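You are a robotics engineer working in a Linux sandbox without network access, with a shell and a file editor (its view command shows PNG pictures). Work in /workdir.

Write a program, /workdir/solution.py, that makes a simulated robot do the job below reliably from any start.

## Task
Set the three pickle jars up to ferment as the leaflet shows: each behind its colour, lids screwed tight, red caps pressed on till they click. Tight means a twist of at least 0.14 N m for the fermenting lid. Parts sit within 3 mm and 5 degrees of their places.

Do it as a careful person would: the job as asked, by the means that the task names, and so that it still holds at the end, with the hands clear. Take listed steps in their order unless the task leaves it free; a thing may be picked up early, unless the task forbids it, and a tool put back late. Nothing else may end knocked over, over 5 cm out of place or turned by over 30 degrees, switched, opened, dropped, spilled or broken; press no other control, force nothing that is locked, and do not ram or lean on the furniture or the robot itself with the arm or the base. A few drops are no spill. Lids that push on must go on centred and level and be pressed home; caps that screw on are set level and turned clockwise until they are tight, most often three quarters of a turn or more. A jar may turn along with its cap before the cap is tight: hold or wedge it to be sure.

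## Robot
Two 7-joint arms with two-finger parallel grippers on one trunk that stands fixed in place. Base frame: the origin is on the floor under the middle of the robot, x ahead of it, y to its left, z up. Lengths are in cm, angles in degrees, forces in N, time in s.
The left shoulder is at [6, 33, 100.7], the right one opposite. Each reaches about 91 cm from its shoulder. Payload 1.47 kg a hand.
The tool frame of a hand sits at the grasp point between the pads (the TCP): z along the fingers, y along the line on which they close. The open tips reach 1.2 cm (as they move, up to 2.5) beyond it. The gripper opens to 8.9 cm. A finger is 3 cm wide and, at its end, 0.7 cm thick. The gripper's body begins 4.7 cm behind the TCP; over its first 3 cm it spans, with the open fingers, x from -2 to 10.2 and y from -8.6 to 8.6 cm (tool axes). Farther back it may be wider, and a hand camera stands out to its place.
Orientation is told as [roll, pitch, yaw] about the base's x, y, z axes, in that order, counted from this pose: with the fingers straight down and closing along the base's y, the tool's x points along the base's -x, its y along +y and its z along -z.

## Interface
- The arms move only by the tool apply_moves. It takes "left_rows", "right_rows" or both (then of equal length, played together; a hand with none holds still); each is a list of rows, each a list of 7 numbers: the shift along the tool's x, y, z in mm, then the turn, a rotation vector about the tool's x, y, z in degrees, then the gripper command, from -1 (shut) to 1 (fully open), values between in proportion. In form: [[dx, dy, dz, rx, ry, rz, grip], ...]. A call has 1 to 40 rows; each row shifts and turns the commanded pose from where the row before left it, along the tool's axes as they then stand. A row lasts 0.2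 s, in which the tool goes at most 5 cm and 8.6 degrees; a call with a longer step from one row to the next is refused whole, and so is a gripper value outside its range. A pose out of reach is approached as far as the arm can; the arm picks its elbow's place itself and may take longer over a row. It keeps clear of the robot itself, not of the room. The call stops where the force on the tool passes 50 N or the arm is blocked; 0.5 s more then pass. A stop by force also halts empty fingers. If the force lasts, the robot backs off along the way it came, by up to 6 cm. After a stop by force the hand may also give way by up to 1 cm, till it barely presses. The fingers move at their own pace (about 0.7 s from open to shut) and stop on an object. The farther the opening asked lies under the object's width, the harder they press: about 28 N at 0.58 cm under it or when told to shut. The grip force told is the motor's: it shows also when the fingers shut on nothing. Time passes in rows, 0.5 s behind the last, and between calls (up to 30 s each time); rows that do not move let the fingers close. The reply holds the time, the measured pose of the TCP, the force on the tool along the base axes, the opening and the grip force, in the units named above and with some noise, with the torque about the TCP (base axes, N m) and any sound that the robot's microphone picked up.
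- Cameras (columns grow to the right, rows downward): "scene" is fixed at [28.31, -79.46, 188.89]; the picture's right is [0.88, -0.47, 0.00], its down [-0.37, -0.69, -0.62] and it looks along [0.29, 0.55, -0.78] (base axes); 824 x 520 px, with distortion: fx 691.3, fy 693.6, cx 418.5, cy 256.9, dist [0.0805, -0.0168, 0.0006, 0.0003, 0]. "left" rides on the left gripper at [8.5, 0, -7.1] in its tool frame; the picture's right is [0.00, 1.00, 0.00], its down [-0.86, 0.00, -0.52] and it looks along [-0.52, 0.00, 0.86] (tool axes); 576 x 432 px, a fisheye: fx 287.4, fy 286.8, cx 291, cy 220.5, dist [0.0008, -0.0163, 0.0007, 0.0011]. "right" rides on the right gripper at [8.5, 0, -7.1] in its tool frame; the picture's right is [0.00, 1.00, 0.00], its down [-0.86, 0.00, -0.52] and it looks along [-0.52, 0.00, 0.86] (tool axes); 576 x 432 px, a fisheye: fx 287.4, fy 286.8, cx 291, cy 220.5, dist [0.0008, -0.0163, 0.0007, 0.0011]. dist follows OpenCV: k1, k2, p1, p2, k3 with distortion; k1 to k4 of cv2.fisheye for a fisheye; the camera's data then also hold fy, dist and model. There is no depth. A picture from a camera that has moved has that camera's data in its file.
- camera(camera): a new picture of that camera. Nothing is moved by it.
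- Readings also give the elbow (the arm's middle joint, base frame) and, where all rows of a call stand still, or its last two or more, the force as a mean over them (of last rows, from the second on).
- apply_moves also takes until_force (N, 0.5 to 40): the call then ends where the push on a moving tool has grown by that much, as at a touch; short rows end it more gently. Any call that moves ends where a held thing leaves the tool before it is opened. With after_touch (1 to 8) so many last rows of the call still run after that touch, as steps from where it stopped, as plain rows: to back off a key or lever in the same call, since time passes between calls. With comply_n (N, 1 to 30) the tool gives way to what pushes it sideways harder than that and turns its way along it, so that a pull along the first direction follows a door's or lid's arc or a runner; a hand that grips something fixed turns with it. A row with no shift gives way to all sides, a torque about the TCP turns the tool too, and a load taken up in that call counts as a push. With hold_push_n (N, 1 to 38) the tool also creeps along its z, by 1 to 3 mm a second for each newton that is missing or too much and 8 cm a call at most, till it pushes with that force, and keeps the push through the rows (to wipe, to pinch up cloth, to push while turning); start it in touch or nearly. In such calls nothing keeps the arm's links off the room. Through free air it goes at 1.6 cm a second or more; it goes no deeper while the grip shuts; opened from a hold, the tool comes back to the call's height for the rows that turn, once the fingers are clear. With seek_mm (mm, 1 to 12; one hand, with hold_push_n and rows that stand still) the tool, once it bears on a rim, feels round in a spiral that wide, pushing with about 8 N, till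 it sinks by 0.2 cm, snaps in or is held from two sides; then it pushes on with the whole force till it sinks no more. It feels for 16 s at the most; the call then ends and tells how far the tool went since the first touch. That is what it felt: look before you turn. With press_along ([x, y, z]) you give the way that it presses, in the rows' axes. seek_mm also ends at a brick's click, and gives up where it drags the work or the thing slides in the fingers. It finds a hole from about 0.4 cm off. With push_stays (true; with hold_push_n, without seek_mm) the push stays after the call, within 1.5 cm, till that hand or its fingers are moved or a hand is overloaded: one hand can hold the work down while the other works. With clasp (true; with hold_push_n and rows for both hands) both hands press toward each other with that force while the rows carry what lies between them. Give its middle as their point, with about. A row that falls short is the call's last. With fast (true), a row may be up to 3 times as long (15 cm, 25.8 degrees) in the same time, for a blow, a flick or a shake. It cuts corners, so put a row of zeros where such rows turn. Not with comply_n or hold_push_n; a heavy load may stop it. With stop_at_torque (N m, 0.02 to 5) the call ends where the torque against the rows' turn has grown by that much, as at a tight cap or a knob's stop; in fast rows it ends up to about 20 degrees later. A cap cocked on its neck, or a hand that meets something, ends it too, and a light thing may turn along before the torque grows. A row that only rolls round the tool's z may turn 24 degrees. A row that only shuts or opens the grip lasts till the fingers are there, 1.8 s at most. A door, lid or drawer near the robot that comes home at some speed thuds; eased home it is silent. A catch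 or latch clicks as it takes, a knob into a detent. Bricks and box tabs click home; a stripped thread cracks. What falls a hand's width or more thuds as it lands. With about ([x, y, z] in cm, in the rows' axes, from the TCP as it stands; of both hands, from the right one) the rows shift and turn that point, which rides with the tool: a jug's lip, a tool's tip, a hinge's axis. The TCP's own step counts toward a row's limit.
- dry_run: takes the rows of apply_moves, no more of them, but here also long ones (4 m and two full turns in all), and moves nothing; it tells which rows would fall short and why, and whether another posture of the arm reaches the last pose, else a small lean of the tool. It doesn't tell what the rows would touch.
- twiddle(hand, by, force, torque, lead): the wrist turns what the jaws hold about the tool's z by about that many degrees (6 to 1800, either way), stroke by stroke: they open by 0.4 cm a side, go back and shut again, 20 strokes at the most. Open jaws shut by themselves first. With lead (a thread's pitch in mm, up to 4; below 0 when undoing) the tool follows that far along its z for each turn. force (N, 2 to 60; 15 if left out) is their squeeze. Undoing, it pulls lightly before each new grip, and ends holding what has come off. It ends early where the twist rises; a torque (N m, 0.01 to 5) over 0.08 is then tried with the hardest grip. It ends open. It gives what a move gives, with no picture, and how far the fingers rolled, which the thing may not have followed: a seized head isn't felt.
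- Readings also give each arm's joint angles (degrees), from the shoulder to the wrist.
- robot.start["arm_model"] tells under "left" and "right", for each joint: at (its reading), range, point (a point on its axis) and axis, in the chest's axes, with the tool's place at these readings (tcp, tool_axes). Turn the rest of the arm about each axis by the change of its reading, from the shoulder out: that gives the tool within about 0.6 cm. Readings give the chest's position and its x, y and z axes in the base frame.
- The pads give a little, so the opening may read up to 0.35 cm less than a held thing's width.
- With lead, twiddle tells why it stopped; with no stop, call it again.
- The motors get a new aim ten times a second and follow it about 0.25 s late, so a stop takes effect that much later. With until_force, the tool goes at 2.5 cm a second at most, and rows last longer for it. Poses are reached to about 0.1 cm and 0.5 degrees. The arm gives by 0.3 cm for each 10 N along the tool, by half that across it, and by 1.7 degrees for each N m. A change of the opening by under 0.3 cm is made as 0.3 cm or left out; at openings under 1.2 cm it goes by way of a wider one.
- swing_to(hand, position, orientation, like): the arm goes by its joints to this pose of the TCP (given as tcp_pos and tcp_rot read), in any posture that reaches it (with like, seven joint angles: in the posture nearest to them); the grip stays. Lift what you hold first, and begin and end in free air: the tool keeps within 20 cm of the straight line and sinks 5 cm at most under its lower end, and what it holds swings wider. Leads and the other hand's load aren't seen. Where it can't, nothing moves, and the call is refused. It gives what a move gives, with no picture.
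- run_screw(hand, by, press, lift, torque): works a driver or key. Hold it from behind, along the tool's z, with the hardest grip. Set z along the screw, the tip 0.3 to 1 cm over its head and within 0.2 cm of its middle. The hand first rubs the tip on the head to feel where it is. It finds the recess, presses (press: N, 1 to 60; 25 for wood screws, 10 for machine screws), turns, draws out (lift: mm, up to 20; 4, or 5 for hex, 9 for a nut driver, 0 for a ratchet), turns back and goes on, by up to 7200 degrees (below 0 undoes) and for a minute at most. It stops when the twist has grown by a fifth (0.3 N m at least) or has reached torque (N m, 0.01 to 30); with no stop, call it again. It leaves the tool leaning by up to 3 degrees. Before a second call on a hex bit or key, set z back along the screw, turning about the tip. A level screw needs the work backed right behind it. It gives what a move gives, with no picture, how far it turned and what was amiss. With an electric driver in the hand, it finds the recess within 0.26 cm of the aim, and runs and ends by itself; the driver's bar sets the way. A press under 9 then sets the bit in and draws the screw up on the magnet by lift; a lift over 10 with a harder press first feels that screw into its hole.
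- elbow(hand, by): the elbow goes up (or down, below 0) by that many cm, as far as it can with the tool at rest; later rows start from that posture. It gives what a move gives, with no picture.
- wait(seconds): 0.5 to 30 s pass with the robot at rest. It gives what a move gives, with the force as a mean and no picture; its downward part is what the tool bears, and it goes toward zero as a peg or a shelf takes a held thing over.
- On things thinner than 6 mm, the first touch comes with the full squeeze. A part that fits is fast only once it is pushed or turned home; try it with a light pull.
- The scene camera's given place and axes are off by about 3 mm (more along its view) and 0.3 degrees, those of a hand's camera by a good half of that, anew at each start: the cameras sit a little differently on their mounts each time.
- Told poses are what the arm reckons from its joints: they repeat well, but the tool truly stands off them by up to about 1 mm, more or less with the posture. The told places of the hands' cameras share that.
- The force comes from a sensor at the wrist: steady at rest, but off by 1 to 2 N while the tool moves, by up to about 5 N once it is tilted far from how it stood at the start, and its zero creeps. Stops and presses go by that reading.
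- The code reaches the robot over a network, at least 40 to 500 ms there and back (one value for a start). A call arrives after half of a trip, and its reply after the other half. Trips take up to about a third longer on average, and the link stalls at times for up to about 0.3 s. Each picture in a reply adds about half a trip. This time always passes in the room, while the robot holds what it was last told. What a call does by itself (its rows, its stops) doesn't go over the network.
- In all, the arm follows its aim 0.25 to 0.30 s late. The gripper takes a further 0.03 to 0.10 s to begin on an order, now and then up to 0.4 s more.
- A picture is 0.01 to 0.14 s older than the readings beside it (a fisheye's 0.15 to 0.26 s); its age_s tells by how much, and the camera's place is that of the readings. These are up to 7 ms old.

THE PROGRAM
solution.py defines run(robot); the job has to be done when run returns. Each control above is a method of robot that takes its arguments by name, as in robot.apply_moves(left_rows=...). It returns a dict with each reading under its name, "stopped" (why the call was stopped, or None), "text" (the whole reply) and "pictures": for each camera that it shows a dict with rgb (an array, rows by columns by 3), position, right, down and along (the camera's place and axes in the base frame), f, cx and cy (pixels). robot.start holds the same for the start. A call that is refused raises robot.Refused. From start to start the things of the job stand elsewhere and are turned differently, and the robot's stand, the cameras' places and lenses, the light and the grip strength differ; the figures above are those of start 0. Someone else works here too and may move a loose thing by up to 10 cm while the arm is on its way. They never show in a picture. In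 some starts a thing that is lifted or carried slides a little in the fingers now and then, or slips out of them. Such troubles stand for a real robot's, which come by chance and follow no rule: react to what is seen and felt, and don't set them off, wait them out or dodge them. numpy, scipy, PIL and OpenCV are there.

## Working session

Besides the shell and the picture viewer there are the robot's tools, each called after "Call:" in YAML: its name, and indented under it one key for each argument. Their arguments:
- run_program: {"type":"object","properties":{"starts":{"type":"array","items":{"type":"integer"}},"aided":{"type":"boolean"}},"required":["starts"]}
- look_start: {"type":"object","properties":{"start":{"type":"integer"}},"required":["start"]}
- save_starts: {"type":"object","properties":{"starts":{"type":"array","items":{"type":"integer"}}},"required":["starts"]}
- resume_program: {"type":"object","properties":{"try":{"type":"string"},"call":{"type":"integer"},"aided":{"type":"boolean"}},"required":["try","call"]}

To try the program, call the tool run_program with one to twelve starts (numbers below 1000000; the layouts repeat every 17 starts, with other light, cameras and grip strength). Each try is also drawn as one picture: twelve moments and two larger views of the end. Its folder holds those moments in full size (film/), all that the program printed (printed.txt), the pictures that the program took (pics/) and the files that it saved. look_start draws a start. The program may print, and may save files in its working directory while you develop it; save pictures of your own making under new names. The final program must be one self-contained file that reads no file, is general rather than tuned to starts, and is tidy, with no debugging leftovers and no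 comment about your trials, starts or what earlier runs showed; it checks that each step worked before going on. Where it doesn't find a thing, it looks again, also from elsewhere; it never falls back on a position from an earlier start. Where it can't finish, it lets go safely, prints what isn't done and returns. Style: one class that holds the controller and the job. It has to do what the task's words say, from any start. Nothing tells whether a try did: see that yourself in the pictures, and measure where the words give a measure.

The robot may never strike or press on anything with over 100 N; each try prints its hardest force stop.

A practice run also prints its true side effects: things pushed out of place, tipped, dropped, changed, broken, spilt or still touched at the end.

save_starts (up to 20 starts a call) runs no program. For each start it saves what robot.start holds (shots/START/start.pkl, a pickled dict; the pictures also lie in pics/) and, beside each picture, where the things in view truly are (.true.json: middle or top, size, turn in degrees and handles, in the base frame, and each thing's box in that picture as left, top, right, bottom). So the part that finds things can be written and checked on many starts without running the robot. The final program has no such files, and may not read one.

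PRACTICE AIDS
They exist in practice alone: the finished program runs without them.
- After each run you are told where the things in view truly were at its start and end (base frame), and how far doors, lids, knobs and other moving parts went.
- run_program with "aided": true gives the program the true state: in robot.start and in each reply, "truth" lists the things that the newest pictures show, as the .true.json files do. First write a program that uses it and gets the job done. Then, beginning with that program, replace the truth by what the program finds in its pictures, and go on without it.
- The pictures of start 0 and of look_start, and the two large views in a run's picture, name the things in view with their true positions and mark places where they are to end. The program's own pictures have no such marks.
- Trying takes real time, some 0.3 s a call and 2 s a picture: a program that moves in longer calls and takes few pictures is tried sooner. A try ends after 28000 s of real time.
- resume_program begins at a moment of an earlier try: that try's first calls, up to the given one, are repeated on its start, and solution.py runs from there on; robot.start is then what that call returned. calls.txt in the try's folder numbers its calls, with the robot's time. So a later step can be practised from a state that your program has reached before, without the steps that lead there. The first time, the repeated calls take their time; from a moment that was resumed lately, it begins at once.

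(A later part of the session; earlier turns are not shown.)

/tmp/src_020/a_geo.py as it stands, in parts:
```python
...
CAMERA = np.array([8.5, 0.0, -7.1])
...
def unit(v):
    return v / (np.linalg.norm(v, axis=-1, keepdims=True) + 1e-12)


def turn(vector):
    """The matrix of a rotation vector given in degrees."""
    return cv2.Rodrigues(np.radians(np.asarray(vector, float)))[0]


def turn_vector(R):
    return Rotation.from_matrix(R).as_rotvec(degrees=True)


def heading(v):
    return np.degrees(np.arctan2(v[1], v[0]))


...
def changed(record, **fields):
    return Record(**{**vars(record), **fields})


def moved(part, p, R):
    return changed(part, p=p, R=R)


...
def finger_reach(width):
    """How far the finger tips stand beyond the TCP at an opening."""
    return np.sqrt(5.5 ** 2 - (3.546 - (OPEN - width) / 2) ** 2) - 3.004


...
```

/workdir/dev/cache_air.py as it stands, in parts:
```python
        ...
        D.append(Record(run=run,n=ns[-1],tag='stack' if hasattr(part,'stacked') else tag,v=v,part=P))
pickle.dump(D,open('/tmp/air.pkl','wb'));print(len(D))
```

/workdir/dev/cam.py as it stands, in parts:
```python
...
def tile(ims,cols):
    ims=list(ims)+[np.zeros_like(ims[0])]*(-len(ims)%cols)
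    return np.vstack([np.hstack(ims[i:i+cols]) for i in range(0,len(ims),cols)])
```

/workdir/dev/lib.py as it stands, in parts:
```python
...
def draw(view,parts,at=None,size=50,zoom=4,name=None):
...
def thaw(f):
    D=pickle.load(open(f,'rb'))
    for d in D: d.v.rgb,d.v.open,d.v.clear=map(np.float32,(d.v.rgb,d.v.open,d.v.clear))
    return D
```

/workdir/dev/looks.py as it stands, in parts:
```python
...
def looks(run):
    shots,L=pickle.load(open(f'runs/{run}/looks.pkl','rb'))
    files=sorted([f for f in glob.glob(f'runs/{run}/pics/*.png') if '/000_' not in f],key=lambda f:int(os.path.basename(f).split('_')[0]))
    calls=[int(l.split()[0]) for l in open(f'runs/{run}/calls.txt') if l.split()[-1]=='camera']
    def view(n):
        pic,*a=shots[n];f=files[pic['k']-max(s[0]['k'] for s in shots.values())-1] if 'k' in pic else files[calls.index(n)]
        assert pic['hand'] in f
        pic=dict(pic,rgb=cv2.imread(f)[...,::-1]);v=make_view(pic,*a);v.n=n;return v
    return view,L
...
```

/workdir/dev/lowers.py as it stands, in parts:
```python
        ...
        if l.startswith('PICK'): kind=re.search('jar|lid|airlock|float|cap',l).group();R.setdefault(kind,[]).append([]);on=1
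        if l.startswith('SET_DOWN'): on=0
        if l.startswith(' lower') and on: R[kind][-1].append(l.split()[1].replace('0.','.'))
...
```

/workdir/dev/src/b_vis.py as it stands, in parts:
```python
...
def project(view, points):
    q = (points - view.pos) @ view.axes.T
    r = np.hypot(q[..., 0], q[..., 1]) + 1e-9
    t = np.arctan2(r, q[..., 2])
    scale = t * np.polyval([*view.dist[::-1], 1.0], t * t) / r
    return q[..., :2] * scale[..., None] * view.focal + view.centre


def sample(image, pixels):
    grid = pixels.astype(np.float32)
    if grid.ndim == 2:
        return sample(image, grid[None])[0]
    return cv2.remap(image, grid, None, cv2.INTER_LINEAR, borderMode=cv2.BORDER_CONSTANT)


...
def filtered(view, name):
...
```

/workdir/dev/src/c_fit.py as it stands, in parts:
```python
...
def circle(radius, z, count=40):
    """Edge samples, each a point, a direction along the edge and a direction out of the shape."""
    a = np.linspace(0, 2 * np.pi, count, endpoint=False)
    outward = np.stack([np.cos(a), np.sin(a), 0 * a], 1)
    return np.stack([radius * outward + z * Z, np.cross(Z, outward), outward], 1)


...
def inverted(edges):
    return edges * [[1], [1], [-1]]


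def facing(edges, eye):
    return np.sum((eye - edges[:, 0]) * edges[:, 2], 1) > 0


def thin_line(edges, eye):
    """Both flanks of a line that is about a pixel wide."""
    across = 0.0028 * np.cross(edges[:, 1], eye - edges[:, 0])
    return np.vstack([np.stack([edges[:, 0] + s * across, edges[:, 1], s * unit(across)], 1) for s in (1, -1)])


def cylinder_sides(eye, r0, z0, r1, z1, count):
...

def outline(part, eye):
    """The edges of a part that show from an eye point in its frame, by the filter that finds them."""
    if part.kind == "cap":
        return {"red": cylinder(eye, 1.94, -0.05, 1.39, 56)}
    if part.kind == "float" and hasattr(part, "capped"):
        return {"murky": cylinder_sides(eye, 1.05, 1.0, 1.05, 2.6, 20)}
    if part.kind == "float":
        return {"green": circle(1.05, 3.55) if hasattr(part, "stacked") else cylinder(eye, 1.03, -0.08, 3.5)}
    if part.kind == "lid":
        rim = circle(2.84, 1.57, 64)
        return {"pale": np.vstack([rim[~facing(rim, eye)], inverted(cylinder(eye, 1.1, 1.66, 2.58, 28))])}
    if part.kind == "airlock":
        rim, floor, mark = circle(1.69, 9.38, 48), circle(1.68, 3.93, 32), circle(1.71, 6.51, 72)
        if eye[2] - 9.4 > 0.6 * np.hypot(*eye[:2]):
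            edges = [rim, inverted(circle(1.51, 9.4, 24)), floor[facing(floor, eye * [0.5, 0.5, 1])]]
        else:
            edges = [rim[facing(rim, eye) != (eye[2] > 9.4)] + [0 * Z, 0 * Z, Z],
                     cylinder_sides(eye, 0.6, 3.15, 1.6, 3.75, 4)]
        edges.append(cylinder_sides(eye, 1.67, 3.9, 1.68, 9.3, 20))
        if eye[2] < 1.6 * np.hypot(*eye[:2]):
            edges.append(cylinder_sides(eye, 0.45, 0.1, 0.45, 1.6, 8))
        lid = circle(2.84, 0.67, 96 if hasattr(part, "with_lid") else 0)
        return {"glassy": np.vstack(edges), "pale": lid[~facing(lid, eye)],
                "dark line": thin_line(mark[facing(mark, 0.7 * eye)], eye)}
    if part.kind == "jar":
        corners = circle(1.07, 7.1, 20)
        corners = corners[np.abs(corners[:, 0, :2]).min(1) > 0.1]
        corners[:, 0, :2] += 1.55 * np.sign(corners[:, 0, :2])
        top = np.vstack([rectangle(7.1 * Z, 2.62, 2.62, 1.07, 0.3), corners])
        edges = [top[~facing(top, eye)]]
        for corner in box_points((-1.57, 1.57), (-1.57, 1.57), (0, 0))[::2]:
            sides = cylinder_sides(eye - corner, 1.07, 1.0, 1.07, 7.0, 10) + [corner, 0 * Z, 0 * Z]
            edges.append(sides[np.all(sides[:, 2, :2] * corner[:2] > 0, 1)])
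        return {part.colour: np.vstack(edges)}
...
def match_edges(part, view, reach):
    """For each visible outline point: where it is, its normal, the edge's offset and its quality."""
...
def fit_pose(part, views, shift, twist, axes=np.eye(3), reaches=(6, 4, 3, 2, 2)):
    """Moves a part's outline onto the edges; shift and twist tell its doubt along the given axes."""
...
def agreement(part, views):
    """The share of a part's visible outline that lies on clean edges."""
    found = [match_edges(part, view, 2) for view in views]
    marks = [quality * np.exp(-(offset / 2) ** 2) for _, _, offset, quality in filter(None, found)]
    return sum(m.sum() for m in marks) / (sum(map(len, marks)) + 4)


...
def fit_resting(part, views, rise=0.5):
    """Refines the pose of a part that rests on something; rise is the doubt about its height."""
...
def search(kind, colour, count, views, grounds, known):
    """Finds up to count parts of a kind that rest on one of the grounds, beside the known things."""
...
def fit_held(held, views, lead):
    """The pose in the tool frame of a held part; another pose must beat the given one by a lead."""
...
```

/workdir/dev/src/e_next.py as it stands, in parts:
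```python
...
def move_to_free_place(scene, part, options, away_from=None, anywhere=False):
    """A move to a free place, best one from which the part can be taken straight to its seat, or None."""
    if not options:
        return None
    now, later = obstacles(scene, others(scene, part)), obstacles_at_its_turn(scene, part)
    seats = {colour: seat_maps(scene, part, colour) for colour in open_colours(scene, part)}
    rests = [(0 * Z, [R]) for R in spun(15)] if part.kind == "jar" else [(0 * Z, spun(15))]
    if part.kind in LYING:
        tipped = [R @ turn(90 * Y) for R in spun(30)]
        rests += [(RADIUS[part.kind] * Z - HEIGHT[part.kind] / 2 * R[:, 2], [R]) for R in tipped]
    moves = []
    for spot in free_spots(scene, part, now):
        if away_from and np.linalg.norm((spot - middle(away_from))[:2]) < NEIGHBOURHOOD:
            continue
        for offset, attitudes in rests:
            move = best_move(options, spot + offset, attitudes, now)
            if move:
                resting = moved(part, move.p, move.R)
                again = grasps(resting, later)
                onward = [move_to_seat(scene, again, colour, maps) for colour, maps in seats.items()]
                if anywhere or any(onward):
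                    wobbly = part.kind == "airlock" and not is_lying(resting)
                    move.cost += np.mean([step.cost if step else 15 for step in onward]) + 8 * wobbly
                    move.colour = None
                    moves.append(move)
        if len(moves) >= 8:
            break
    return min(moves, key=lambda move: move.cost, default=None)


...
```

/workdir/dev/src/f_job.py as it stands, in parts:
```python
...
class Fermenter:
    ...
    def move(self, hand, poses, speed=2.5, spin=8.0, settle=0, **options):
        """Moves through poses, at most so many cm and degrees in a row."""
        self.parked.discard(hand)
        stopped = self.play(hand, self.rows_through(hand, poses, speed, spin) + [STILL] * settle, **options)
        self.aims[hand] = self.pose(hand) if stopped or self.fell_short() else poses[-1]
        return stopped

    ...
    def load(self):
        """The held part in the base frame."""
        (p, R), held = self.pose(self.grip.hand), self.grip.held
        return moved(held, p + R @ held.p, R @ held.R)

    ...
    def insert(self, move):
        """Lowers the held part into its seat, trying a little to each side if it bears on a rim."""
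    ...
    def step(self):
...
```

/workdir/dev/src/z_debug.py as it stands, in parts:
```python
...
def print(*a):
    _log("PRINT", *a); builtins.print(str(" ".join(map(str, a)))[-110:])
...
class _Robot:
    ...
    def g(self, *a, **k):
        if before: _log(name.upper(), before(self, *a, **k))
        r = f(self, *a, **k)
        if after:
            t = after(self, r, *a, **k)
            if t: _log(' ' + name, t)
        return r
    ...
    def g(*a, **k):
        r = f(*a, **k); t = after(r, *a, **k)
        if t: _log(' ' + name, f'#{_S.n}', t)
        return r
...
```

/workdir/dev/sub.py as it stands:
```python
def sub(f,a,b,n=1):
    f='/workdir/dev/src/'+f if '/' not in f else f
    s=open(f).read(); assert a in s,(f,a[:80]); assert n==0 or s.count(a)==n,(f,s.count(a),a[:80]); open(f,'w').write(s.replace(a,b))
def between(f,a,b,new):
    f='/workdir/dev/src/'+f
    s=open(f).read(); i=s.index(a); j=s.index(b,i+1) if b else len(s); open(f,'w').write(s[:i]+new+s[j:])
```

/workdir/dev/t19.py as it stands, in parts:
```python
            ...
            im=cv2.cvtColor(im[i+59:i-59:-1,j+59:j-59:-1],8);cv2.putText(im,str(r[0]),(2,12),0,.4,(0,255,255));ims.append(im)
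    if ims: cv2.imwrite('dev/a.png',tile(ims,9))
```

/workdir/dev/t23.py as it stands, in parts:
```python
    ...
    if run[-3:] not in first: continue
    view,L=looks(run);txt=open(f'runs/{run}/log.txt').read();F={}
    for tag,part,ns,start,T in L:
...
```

```bash
cd /workdir && export OMP_NUM_THREADS=1 OPENBLAS_NUM_THREADS=1 && cat > dev/t24.py <<'EOF'
# collect held-airlock views
import sys; sys.path.insert(0,'dev')
from looks import *
import re
D=[]
for run in sorted(os.listdir('runs')):
    if run<'025' or not os.path.exists(f'runs/{run}/looks.pkl'): continue
    try: view,L=looks(run)
    except Exception as e: continue
    log=open(f'runs/{run}/log.txt').read().split('\n')
    for l in L:
        if l[0]=='held' and l[1].kind=='airlock':
            n=l[2][-1]
            try: v=view(n)
            except Exception: continue
            eye=(CAMERA-l[3].p)@l[3].R
            i=[k for k,s in enumerate(log) if s.startswith(f' fit_held #{n} ')][0]
            what=[s for s in log[:i] if s.startswith(('LINE_UP','SET_DOWN'))][-1][:4]
            j=[k for k in range(i,len(log)) if log[k].startswith(('STEP','PRINT'))][0]
            lows=sum(s.startswith(' lower') for s in log[i:j])
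            v.rgb=np.float16(v.rgb);v.open=np.uint8(v.open);v.clear=np.uint8(v.clear)
            D.append(Record(run=run,n=n,v=v,taken=l[3],eye=eye,what=what,lows=lows,line=log[i]))
pickle.dump(D,open('/tmp/air.pkl','wb'))
print(len(D))
from collections import Counter
print(Counter((round(np.hypot(*d.eye[:2])),round(d.eye[2]-9.4)) for d in D).most_common())
for d in D:
    if d.lows>2 or not re.search(r'slid \[-?0\. +-?0\. +-?0\.',d.line): print(d.run,d.what,d.lows,round(np.hypot(*d.eye[:2]),1),d.line[10:15],d.line[d.line.index('sc '):])
EOF
python3 dev/t24.py
```

```text
418
[((4, 9), 187), ((7, 7), 126), ((10, 5), 12), ((9, 4), 10), ((11, 5), 9), ((5, 8), 8), ((4, 10), 8), ((7, 6), 8), ((13, -1), 7), ((4, 11), 6), ((4, 8), 6), ((12, -3), 4), ((8, 6), 4), ((12, 3), 3), ((5, 7), 2), ((13, 0), 2), ((6, 9), 2), ((10, -8), 2), ((5, 9), 2), ((12, 4), 2), ((8, 4), 2), ((6, 8), 2), ((6, 7), 2), ((7, -10), 1), ((8, 9), 1)]
026_start210 LINE 1 7.4 #280  sc 0.71 tilt 9.6 slid [ 1.24 -0.   -0.29] 9.5
028_start228 LINE 7 7.1 #340  sc 0.74 tilt 0.1 slid [0. 0. 0.] 0.0
028_start228 LINE 7 7.1 #342  sc 0.72 tilt 0.1 slid [0. 0. 0.] 0.0
028_start228 LINE 5 7.1 #349  sc 0.79 tilt 1.5 slid [-0.03 -0.   -0.12] -1.1
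028_start228 LINE 5 7.1 #351  sc 0.77 tilt 0.6 slid [-0.02 -0.   -0.17] -1.3
028_start237 LINE 3 10.0 #376  sc 0.82 tilt 0.5 slid [0. 0. 0.] 0.0
028_start237 LINE 3 10.0 #378  sc 0.83 tilt 0.5 slid [0. 0. 0.] 0.0
028_start239 SET_ 1 10.5 #88 a sc 0.23 tilt 100.5 slid [0.22 0.32 0.8 ] 11.3
028_start239 LINE 1 7.0 #451  sc 0.78 tilt 15.1 slid [-0.11 -0.   -1.81] -14.8
028_start239 LINE 1 7.0 #453  sc 0.64 tilt 0.3 slid [-0.11 -0.   -1.78] -14.6
030_start256 LINE 1 4.0 #327  sc 0.61 tilt 2.2 slid [-0.08 -0.   -0.17] -2.1
030_start256 LINE 1 4.0 #329  sc 0.60 tilt 0.3 slid [-0.07 -0.   -0.18] -2.1
030_start273 LINE 1 4.2 #311  sc 0.74 tilt 2.0 slid [-0.08 -0.   -0.17] -1.9
030_start273 LINE 1 4.2 #313  sc 0.69 tilt 0.1 slid [-0.09 -0.   -0.14] -1.7
032_start250 LINE 30 3.9 #361  sc 0.61 tilt 6.6 slid [ 0.28 -0.    0.76] 6.8
032_start250 LINE 30 3.9 #363  sc 0.60 tilt 1.0 slid [ 0.24 -0.    0.68] 6.2
032_start250 LINE 28 3.9 #373  sc 0.57 tilt 1.1 slid [0.32 0.   0.77] 7.1
032_start250 LINE 28 3.9 #375  sc 0.58 tilt 0.8 slid [0.23 0.   0.66] 6.1
032_start250 LINE 14 3.9 #422  sc 0.58 tilt 1.0 slid [ 0.33 -0.    0.76] 7.1
032_start250 LINE 14 3.9 #424  sc 0.59 tilt 1.0 slid [ 0.23 -0.    0.68] 6.2
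032_start250 LINE 1 3.9 #464  sc 0.58 tilt 0.2 slid [0.22 0.   0.72] 6.2
032_start250 SET_ 1 3.9 #473  sc 0.66 tilt 0.3 slid [ 0.24 -0.    0.66] 6.0
```

```bash
cd /workdir && export OMP_NUM_THREADS=1 OPENBLAS_NUM_THREADS=1 && cat > dev/t25.py <<'EOF'
import sys; sys.path.insert(0,'dev')
from lib import *
D=thaw('/tmp/air.pkl')
ims=[]
for lo,hi in ((3,4.5),(4.5,6.5),(6.5,7.6)):
    S=[d for d in D if lo<np.hypot(*d.eye[:2])<hi and d.lows==1 and d.what=='LINE' and 'slid [0. 0. 0.]' in d.line]
    a=np.radians(np.arange(-180,180,2.));r=np.arange(0.2,2.6,0.02)
    acc=[]
    for d in S:
        v=d.v;t=d.taken;h=np.radians(heading(d.eye))+np.pi
        P=np.stack([r[:,None]*np.cos(a+h),r[:,None]*np.sin(a+h),np.full((len(r),len(a)),4.0)],-1)
        W=v.p+(t.p+P@t.R.T)@v.R.T
        acc.append(sample(filtered(v,'glassy'),project(v,W)));v.filtered={}
    m=np.mean(acc,0);g=-np.gradient(m,axis=0)
    print(lo,hi,len(S))
    for k in (30,45,60,75,90,105,120,135,150,170,0,10):
        s=(r>1.1)&(r<2.0);print('  ang',k*2-180,'r',r[s][g[s,k].argmax()].round(2),'fall',g[s,k].max().round(2))
    ims.append(cv2.resize(np.clip(128+g*90,0,255).astype(np.uint8),None,fx=2.5,fy=3)[...,None].repeat(3,2))
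cv2.imwrite('dev/a.png',np.hstack(ims))
EOF
python3 dev/t25.py
```

```text
3 4.5 181
  ang -120 r 1.74 fall 0.5
  ang -90 r 1.7 fall 1.8
  ang -60 r 2.0 fall 1.2
  ang -30 r 1.62 fall 2.59
  ang 0 r 1.62 fall 1.54
  ang 30 r 1.62 fall 2.12
  ang 60 r 2.0 fall 0.83
  ang 90 r 1.88 fall 1.77
  ang 120 r 1.76 fall 0.6
  ang 160 r 1.7 fall 1.62
  ang -180 r 1.7 fall 2.99
  ang -160 r 1.7 fall 2.36
4.5 6.5 18
  ang -120 r 1.8 fall 1.2
  ang -90 r 1.8 fall 2.2
  ang -60 r 1.62 fall 0.69
  ang -30 r 1.62 fall 1.52
  ang 0 r 1.66 fall 1.17
  ang 30 r 1.62 fall 1.06
  ang 60 r 1.58 fall 0.64
  ang 90 r 1.68 fall 1.96
  ang 120 r 2.0 fall 1.19
  ang 160 r 1.72 fall 1.67
  ang -180 r 1.72 fall 2.73
  ang -160 r 1.72 fall 1.33
6.5 7.6 115
  ang -120 r 1.7 fall 4.39
  ang -90 r 1.74 fall 4.05
  ang -60 r 1.62 fall 0.82
  ang -30 r 1.64 fall 0.4
  ang 0 r 1.7 fall 0.09
  ang 30 r 1.68 fall 0.47
  ang 60 r 1.66 fall 0.8
  ang 90 r 1.72 fall 3.81
  ang 120 r 1.68 fall 4.45
  ang 160 r 1.7 fall 2.95
  ang -180 r 2.0 fall 3.14
  ang -160 r 1.7 fall 2.74
```

View /workdir/dev/a.png

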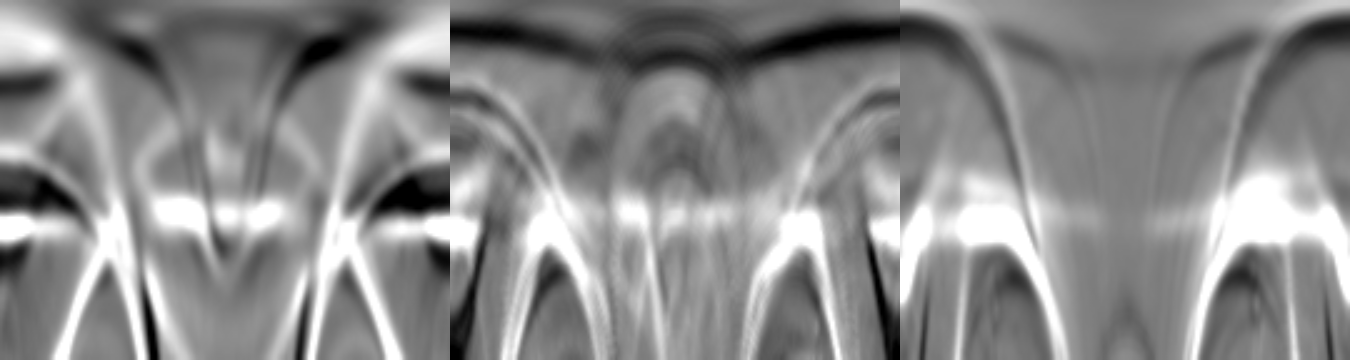

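```bash
cd /workdir && export OMP_NUM_THREADS=1 OPENBLAS_NUM_THREADS=1 && cp -r dev/src dev/src_032 && python3 - <<'EOF'
import sys; sys.path.insert(0,'dev')
from sub import *
sub('c_fit.py',"""            edges = [rim, inverted(circle(1.51, 9.4, 24)), floor[facing(floor, eye * [0.5, 0.5, 1])]]
""","""            nearness, down_the_tube = floor[:, 2, :2] @ unit(eye[:2]), np.hypot(*eye[:2]) < 5.5 and eye[2] < 22
            edges = [rim, inverted(circle(1.51, 9.4, 24)), floor[facing(floor, eye / 2) | (nearness > 0.85)],
                     circle(1.6, 4.0, 32)[(nearness < -0.65) & down_the_tube]]
""")
EOF
cat > dev/t26.py <<'EOF'
import sys; sys.path.insert(0,'dev')
from lib import *
D=[d for d in thaw('/tmp/air.pkl') if d.eye[2]-9.4>0.5*np.hypot(*d.eye[:2])]
half=int(sys.argv[1]);sc=[]
for k,d in enumerate(D):
    if k%2!=half: continue
    views=[d.v]
    if k and D[k-1].run==d.run and d.n-D[k-1].n<=3: views=[D[k-1].v,d.v]
    r=fit_held(d.taken,views,0.1);sc.append(r.score)
    if np.abs(r.p-d.taken.p).max()>0.01 or 'slid [0. 0. 0.]' not in d.line:
        print(d.run,d.n,d.what,d.lows,round(np.hypot(*d.eye[:2]),1),'OLD',d.line[d.line.index('sc '):d.line.index('tilt')],d.line[d.line.index('slid'):],'NEW',round(r.score,2),r.p-d.taken.p,turn_vector(r.R@d.taken.R.T)[1].round(1))
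    for v in views: v.filtered={}
print(np.percentile(sc,[0,2,10,50]))
EOF
(python3 dev/t26.py 0 > /tmp/o0 & python3 dev/t26.py 1 > /tmp/o1; wait); cat /tmp/o0 /tmp/o1 | sort
```

```text
026_start210 280 LINE 1 7.4 OLD sc 0.71  slid [ 1.24 -0.   -0.29] 9.5 NEW 0.71 [ 1.24 -0.   -0.29] 9.5
028_start228 349 LINE 5 7.1 OLD sc 0.79  slid [-0.03 -0.   -0.12] -1.1 NEW 0.74 [0. 0. 0.] 0.0
028_start239 453 LINE 1 7.0 OLD sc 0.64  slid [-0.11 -0.   -1.78] -14.6 NEW 0.64 [-0.11 -0.   -1.78] -14.6
030_start256 329 LINE 1 4.0 OLD sc 0.60  slid [-0.07 -0.   -0.18] -2.1 NEW 0.6 [-0.06 -0.   -0.17] -2.0
030_start273 313 LINE 1 4.2 OLD sc 0.69  slid [-0.09 -0.   -0.14] -1.7 NEW 0.58 [0. 0. 0.] 0.0
032_start250 361 LINE 30 3.9 OLD sc 0.61  slid [ 0.28 -0.    0.76] 6.8 NEW 0.53 [ 0.23 -0.    0.64] 6.0
032_start250 373 LINE 28 3.9 OLD sc 0.57  slid [0.32 0.   0.77] 7.1 NEW 0.48 [ 0.02  0.   -0.01] 1.9
032_start250 422 LINE 14 3.9 OLD sc 0.58  slid [ 0.33 -0.    0.76] 7.1 NEW 0.53 [ 0.01 -0.   -0.04] 1.7
032_start250 464 LINE 1 3.9 OLD sc 0.58  slid [0.22 0.   0.72] 6.2 NEW 0.54 [0.35 0.   1.01] 8.2
[0.12 0.47 0.53 0.61]
```

```bash
cd /workdir && export OMP_NUM_THREADS=1 OPENBLAS_NUM_THREADS=1 && wc -l /tmp/o0 /tmp/o1; free -g | head -2; cat > dev/t27.py <<'EOF'
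import sys; sys.path.insert(0,'dev')
from looks import *
view,L=looks('032_start250')
ims=[]
for n in (361,473):
    held=[l for l in L if l[0]=='held' and l[2][-1]==n][0][3]
    v0=view(n);up,pads=v0.R[2],(finger_reach(v0.width)-1.5)*Z
    axes = np.array([np.cross(Y, up), Y, up]).T
    v=changed(v0,pos=(v0.pos-v0.p)@v0.R,axes=v0.axes@v0.R,p=0*Z,R=np.eye(3))
    res=[]
    for slide,pitch in product((0,0.35,0.7),(0,-3,3,6)):
        start = moved(held, pads + turn(pitch * Y) @ (held.p - pads) - slide * up, turn(pitch * Y) @ held.R)
        r=fit_pose(start,[v],(0.1,0.04,0.5),(0,4,0),axes,(5,3,2,2))
        print(n,slide,pitch,round(r.score,2),(r.p-held.p)@axes,turn_vector(r.R@held.R.T)[1].round(1),len(match_edges(r,v,2)[0]));res.append(r)
    pit=[turn_vector(r.R@held.R.T)[1] for r in res]
    for r in (res[np.argmin(np.abs(np.array(pit)-1))],res[np.argmin(np.abs(np.array(pit)-6))]):
        ims.append(draw(v,[r],at=r.p+r.R[:,2]*8,size=75,zoom=4.5))
cv2.imwrite('dev/a.png',tile(ims,2))
EOF
python3 dev/t27.py
```

```text
  0 /tmp/o0
 10 /tmp/o1
 10 total
               total        used        free      shared  buff/cache   available
Mem:               3           0           3           0           0           3
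361 0 0 0.45 [-0.02  0.01 -0.03] 1.8 102
361 0 -3 0.41 [ 0.04  0.01 -0.07] 1.2 106
361 0 3 0.45 [-0.46  0.   -0.04] 4.5 88
361 0 6 0.53 [-0.68  0.   -0.03] 6.0 74
361 0.35 0 0.46 [-0.03  0.   -0.02] 1.9 102
361 0.35 -3 0.44 [ 0.03  0.   -0.02] 1.5 104
361 0.35 3 0.45 [-0.08  0.   -0.03] 2.1 102
361 0.35 6 0.53 [-0.68  0.   -0.03] 6.0 74
361 0.7 0 0.46 [-0.02  0.01 -0.03] 1.8 102
361 0.7 -3 0.44 [ 0.03  0.01 -0.02] 1.5 104
361 0.7 3 0.45 [-0.07  0.01 -0.03] 2.1 102
361 0.7 6 0.19 [-0.38  0.   -0.42] 4.0 92
473 0 0 0.63 [-0.    0.01  0.03] 1.7 102
473 0 -3 0.61 [0.02 0.01 0.02] 1.5 104
473 0 3 0.63 [-0.02  0.01  0.02] 1.8 102
473 0 6 0.57 [-0.64  0.01 -0.09] 5.6 74
473 0.35 0 0.64 [-0.    0.01  0.03] 1.7 102
473 0.35 -3 0.62 [0.01 0.01 0.03] 1.7 104
473 0.35 3 0.63 [-0.02  0.01  0.02] 1.8 102
473 0.35 6 0.57 [-0.64  0.01 -0.09] 5.6 74
473 0.7 0 0.63 [-0.    0.01  0.03] 1.8 102
473 0.7 -3 0.63 [0.01 0.01 0.03] 1.7 104
473 0.7 3 0.63 [-0.01  0.01  0.02] 1.8 102
473 0.7 6 0.63 [-0.04  0.01  0.02] 1.9 102
```

View /workdir/dev/a.png

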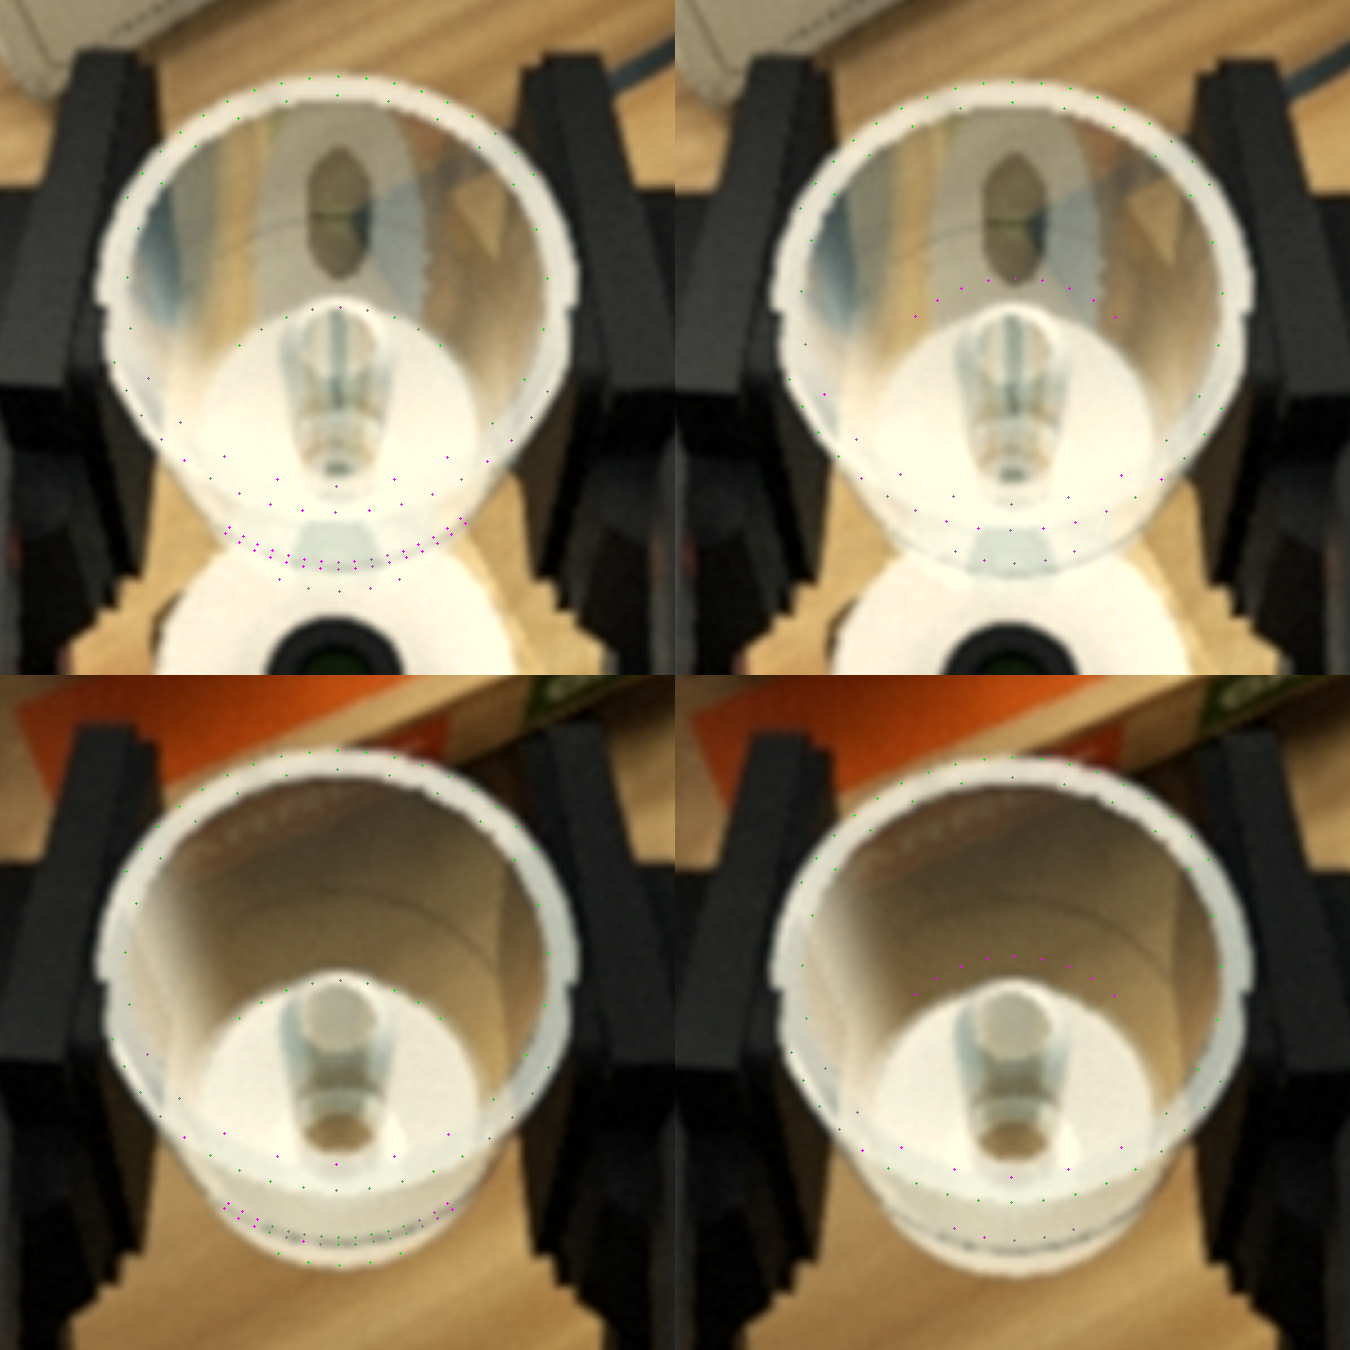

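```bash
cd /workdir && export OMP_NUM_THREADS=1 OPENBLAS_NUM_THREADS=1 && python3 - <<'EOF'
import sys; sys.path.insert(0,'dev')
from sub import *
between('c_fit.py','''    if part.kind == "airlock":
        rim, floor, mark''','''    if part.kind == "jar":
        corners = circle''','''    if part.kind == "airlock":
        lid = circle(2.84, 0.67, 96 if hasattr(part, "with_lid") else 0)
        return {**airlock_outline(eye), "pale": lid[~facing(lid, eye)]}
''')
sub('c_fit.py','''def outline(part, eye):''','''def airlock_outline(eye):
    """The clear cup's rim, floor, sides and stem, and its fill mark; a close look into it shows more of the floor."""
    rim, floor, mark = circle(1.69, 9.38, 48), circle(1.68, 3.93, 32), circle(1.71, 6.51, 72)
    distance = np.hypot(*eye[:2])
    if distance < 5 and 15 < eye[2] < 22:
        inside, eye = circle(1.6, 4.0, 80), 4 * unit(eye * [1, 1, 0]) + eye * Z
        edges = [inside[facing(inside, -0.6 * eye)]]
    else:
        edges = [cylinder_sides(eye, 1.67, 3.9, 1.68, 9.3, 20)]
    if eye[2] - 9.4 > 0.6 * distance:
        edges += [rim, inverted(circle(1.51, 9.4, 24)), floor[facing(floor, 0.5 * eye)]]
    else:
        edges += [rim[facing(rim, eye) != (eye[2] > 9.4)] + [0 * Z, 0 * Z, Z],
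                  cylinder_sides(eye, 0.6, 3.15, 1.6, 3.75, 4)]
    if eye[2] < 1.6 * distance:
        edges.append(cylinder_sides(eye, 0.45, 0.1, 0.45, 1.6, 8))
    return {"glassy": np.vstack(edges), "dark line": thin_line(mark[facing(mark, 0.7 * eye)], eye)}


def outline(part, eye):''')
sub('/workdir/dev/t26.py',"thaw('/tmp/air.pkl')","pickle.load(open('/tmp/air.pkl','rb'))")
sub('/workdir/dev/t26.py',"    if k%2!=half: continue\n","")
sub('/workdir/dev/t26.py',"    r=fit_held(d.taken,views,0.1)","    views=[changed(v,rgb=np.float32(v.rgb),open=np.float32(v.open),clear=np.float32(v.clear),filtered={}) for v in views]\n    r=fit_held(d.taken,views,float(sys.argv[1]))")
sub('/workdir/dev/t26.py',"half=int(sys.argv[1]);","")
EOF
time python3 dev/t26.py 0.1
```

```text
026_start210 280 LINE 1 7.4 OLD sc 0.71  slid [ 1.24 -0.   -0.29] 9.5 NEW 0.71 [ 1.24 -0.   -0.29] 9.5
028_start228 349 LINE 5 7.1 OLD sc 0.79  slid [-0.03 -0.   -0.12] -1.1 NEW 0.74 [0. 0. 0.] 0.0
028_start228 351 LINE 5 7.1 OLD sc 0.77  slid [-0.02 -0.   -0.17] -1.3 NEW 0.72 [0. 0. 0.] 0.0
028_start239 451 LINE 1 7.0 OLD sc 0.78  slid [-0.11 -0.   -1.81] -14.8 NEW 0.78 [-0.11 -0.   -1.81] -14.8
028_start239 453 LINE 1 7.0 OLD sc 0.64  slid [-0.11 -0.   -1.78] -14.6 NEW 0.64 [-0.11 -0.   -1.78] -14.6
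030_start256 327 LINE 1 4.0 OLD sc 0.61  slid [-0.08 -0.   -0.17] -2.1 NEW 0.66 [-0.07 -0.   -0.14] -1.9
030_start256 329 LINE 1 4.0 OLD sc 0.60  slid [-0.07 -0.   -0.18] -2.1 NEW 0.67 [-0.06 -0.   -0.17] -2.0
030_start273 311 LINE 1 4.2 OLD sc 0.74  slid [-0.08 -0.   -0.17] -1.9 NEW 0.63 [0. 0. 0.] 0.0
030_start273 313 LINE 1 4.2 OLD sc 0.69  slid [-0.09 -0.   -0.14] -1.7 NEW 0.72 [-0.08 -0.   -0.12] -1.6
032_start250 361 LINE 30 3.9 OLD sc 0.61  slid [ 0.28 -0.    0.76] 6.8 NEW 0.43 [-0.03 -0.    0.01] 1.7
032_start250 363 LINE 30 3.9 OLD sc 0.60  slid [ 0.24 -0.    0.68] 6.2 NEW 0.39 [-0.   -0.    0.04] 1.9
032_start250 373 LINE 28 3.9 OLD sc 0.57  slid [0.32 0.   0.77] 7.1 NEW 0.47 [ 0.01 -0.   -0.03] 1.8
032_start250 375 LINE 28 3.9 OLD sc 0.58  slid [0.23 0.   0.66] 6.1 NEW 0.43 [-0.   -0.   -0.01] 1.7
032_start250 422 LINE 14 3.9 OLD sc 0.58  slid [ 0.33 -0.    0.76] 7.1 NEW 0.51 [ 0.   -0.   -0.05] 1.6
032_start250 424 LINE 14 3.9 OLD sc 0.59  slid [ 0.23 -0.    0.68] 6.2 NEW 0.46 [-0.02 -0.   -0.04] 1.5
032_start250 464 LINE 1 3.9 OLD sc 0.58  slid [0.22 0.   0.72] 6.2 NEW 0.39 [0.36 0.   1.03] 8.3
032_start250 473 SET_ 1 3.9 OLD sc 0.66  slid [ 0.24 -0.    0.66] 6.0 NEW 0.59 [ 0.02 -0.   -0.01] 1.7
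[0.12 0.43 0.52 0.63]
real	1m22.445s
user	1m20.478s
sys	0m1.794s
```

```bash
cd /workdir && export OMP_NUM_THREADS=1 OPENBLAS_NUM_THREADS=1 && cat > dev/t28.py <<'EOF'
# regression of resting airlock fits
import sys; sys.path.insert(0,'dev')
from looks import *
E=[]
for run in sorted(os.listdir('runs')):
    if run<'028' or not os.path.exists(f'runs/{run}/looks.pkl') or run[:3] in('029','031'): continue
    view,L=looks(run)
    for l in L:
        if l[0]=='rest' and l[1].kind=='airlock' and not hasattr(l[1],'stacked') and len(l[2])==2:
            V=[view(n) for n in l[2]];eye=(V[-1].pos-l[1].p)@l[1].R
            if np.hypot(*eye[:2])<5.3 and 14<eye[2]<23:
                r=fit_resting(l[3],V,rise=0.06);d=(r.p-l[1].p)@turn(heading(V[-1].R[:,1])*Z)
                E.append([*d,r.score-l[1].score,agreement(r,V[-1:])])
E=np.array(E);print(len(E));print(E.mean(0),E.std(0),E.min(0),E.max(0))
EOF
time python3 dev/t28.py
```

```text
64
[-0.   -0.    0.    0.    0.68] [0.01 0.   0.01 0.03 0.1 ] [-0.09 -0.01 -0.02 -0.07  0.24] [0.   0.01 0.02 0.06 0.81]
real	0m15.827s
user	0m11.383s
sys	0m0.850s
```

```bash
cd /workdir && export OMP_NUM_THREADS=1 OPENBLAS_NUM_THREADS=1 && python3 - <<'EOF'
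import sys; sys.path.insert(0,'dev')
from sub import *
sub('e_next.py',"""                    move.cost += np.mean([step.cost if step else 15 for step in onward]) + 8 * wobbly
""","""                    move.cost += np.mean([step.cost if step else 15 for step in onward])
                    move.cost += wobbly * (40 if anywhere else 8)
""")
EOF
cat dev/t13.py dev/t23.py; for r in 025 027 028 030 032; do python3 dev/t13.py $r; done > /tmp/off.txt; python3 dev/t23.py | tail -70
```

```text
# float offsets of every inspection round
import sys,re; sys.path.insert(0,'dev')
from looks import *
from collections import Counter
for run in [os.path.basename(r) for a in sys.argv[1:] for r in sorted(glob.glob('runs/'+a+'*'))]:
    view,L=looks(run);st=sorted(glob.glob(f'runs/{run}/state*.pkl'),key=lambda f:int(re.findall(r'\d+',f)[-1]))[-1];sc=pickle.load(open(st,'rb'))['scene']
    C=Counter(l[2][-1] for l in L if l[1].kind=='cap' and len(l[2])==1 and l[0]=='rest');ns=[n for n in C if C[n]>=3]
    O=[[float_offset(sc,c,vs)[:2]*10 for c in COLOURS] for vs in ([view(a),view(b)] for a,b in zip(ns[::2],ns[1::2]))]
    if O: print(run[9:],' | '.join(' '.join(f"({o[k][0]:.1f},{o[k][1]:.1f})" for i,o in enumerate(O) if i==0 or np.linalg.norm(O[i-1][k])>2.4) for k in range(3)))
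# float offset right after release beside the first inspection
import sys,re; sys.path.insert(0,'dev')
from looks import *
first={l[:3]:[eval(re.findall(r'\(.*?\)',c)[0]) for c in l.split('|')] for l in open('/tmp/off.txt')}
rows=[]
for run in [os.path.basename(r) for a in sys.argv[1:] for r in sorted(glob.glob('runs/'+a+'*'))]:
    if run[-3:] not in first: continue
    view,L=looks(run);txt=open(f'runs/{run}/log.txt').read();F={}
    for tag,part,ns,start,T in L:
        if tag=='rest' and part.kind=='float' and hasattr(part,'stacked'):
            v=view(ns[-1]);a=fit_widely(changed(start,kind='airlock',p=start.p-4.5*Z),[v])
            i=txt.index(f'fw #{ns[-1]} float');lean=re.findall(r'PICK float .* (\w+) lean (\d+)',txt[:i])[-1]
            F[part.p[1]]=((part.p-a.p)[:2]*10,lean,a.p)
    for k,y in enumerate(sorted(F)[::-1]):
        d,lean,p=F[y];c=COLOURS[k]
        blk=re.findall(r'PICK cap [^\n]* (\w+) lean (\d+)(?:(?!PICK).)*?LINE_UP '+c+r'((?:(?!PICK).)*)',txt,re.S)[0]
        blk2=blk[2][:blk[2].index('fw #',blk[2].index('PRESS'))] if 'PRESS' in blk[2] else ''
        Fs=np.array([eval(x) for x in re.findall(r' F (\[.*?\])',blk2)] or [[0,0,0]])
        rows.append((np.hypot(*first[run[-3:]][k]),run[-3:],c[0],d.round(1),np.array(first[run[-3:]][k]),lean[0][0]+lean[1],'cap',blk[0][0]+blk[1],'Fxy %.1f Fz %.0f'%(np.linalg.norm((Fs-Fs[0])[:,:2],axis=1).max(),Fs[:,2].max()),'lowers',blk2.count('lower')))
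rows.sort(key=lambda r:-r[0])
for r in rows[:22]+rows[-8:]: print(*r[1:])
print(np.percentile([np.hypot(*r[3]) for r in rows],[50,75,90,100]),np.percentile([np.hypot(*(r[3]-r[4])) for r in rows],[50,75,90,100]))Traceback (most recent call last):
  File "/workdir/dev/t23.py", line 22, in <module>
    print(np.percentile([np.hypot(*r[3]) for r in rows],[50,75,90,100]),np.percentile([np.hypot(*(r[3]-r[4])) for r in rows],[50,75,90,100]))
          ~~~~~~~~~~~~~^^^^^^^^^^^^^^^^^^^^^^^^^^^^^^^^^^^^^^^^^^^^^^^^
    return _quantile_unchecked(
        a, q, axis, out, overwrite_input, method, keepdims, weights)
    return _ureduce(a,
                    func=_quantile_ureduce_func,
    ...<5 lines>...
                    overwrite_input=overwrite_input,
                    method=method)
    r = func(a, **kwargs)
    result = _quantile(arr,
                       quantiles=q,
    ...<2 lines>...
                       out=out,
                       weights=wgt)
    slices_having_nans = np.isnan(arr[-1, ...])
                                  ~~~^^^^^^^^^
IndexError: index -1 is out of bounds for axis 0 with size 0
```

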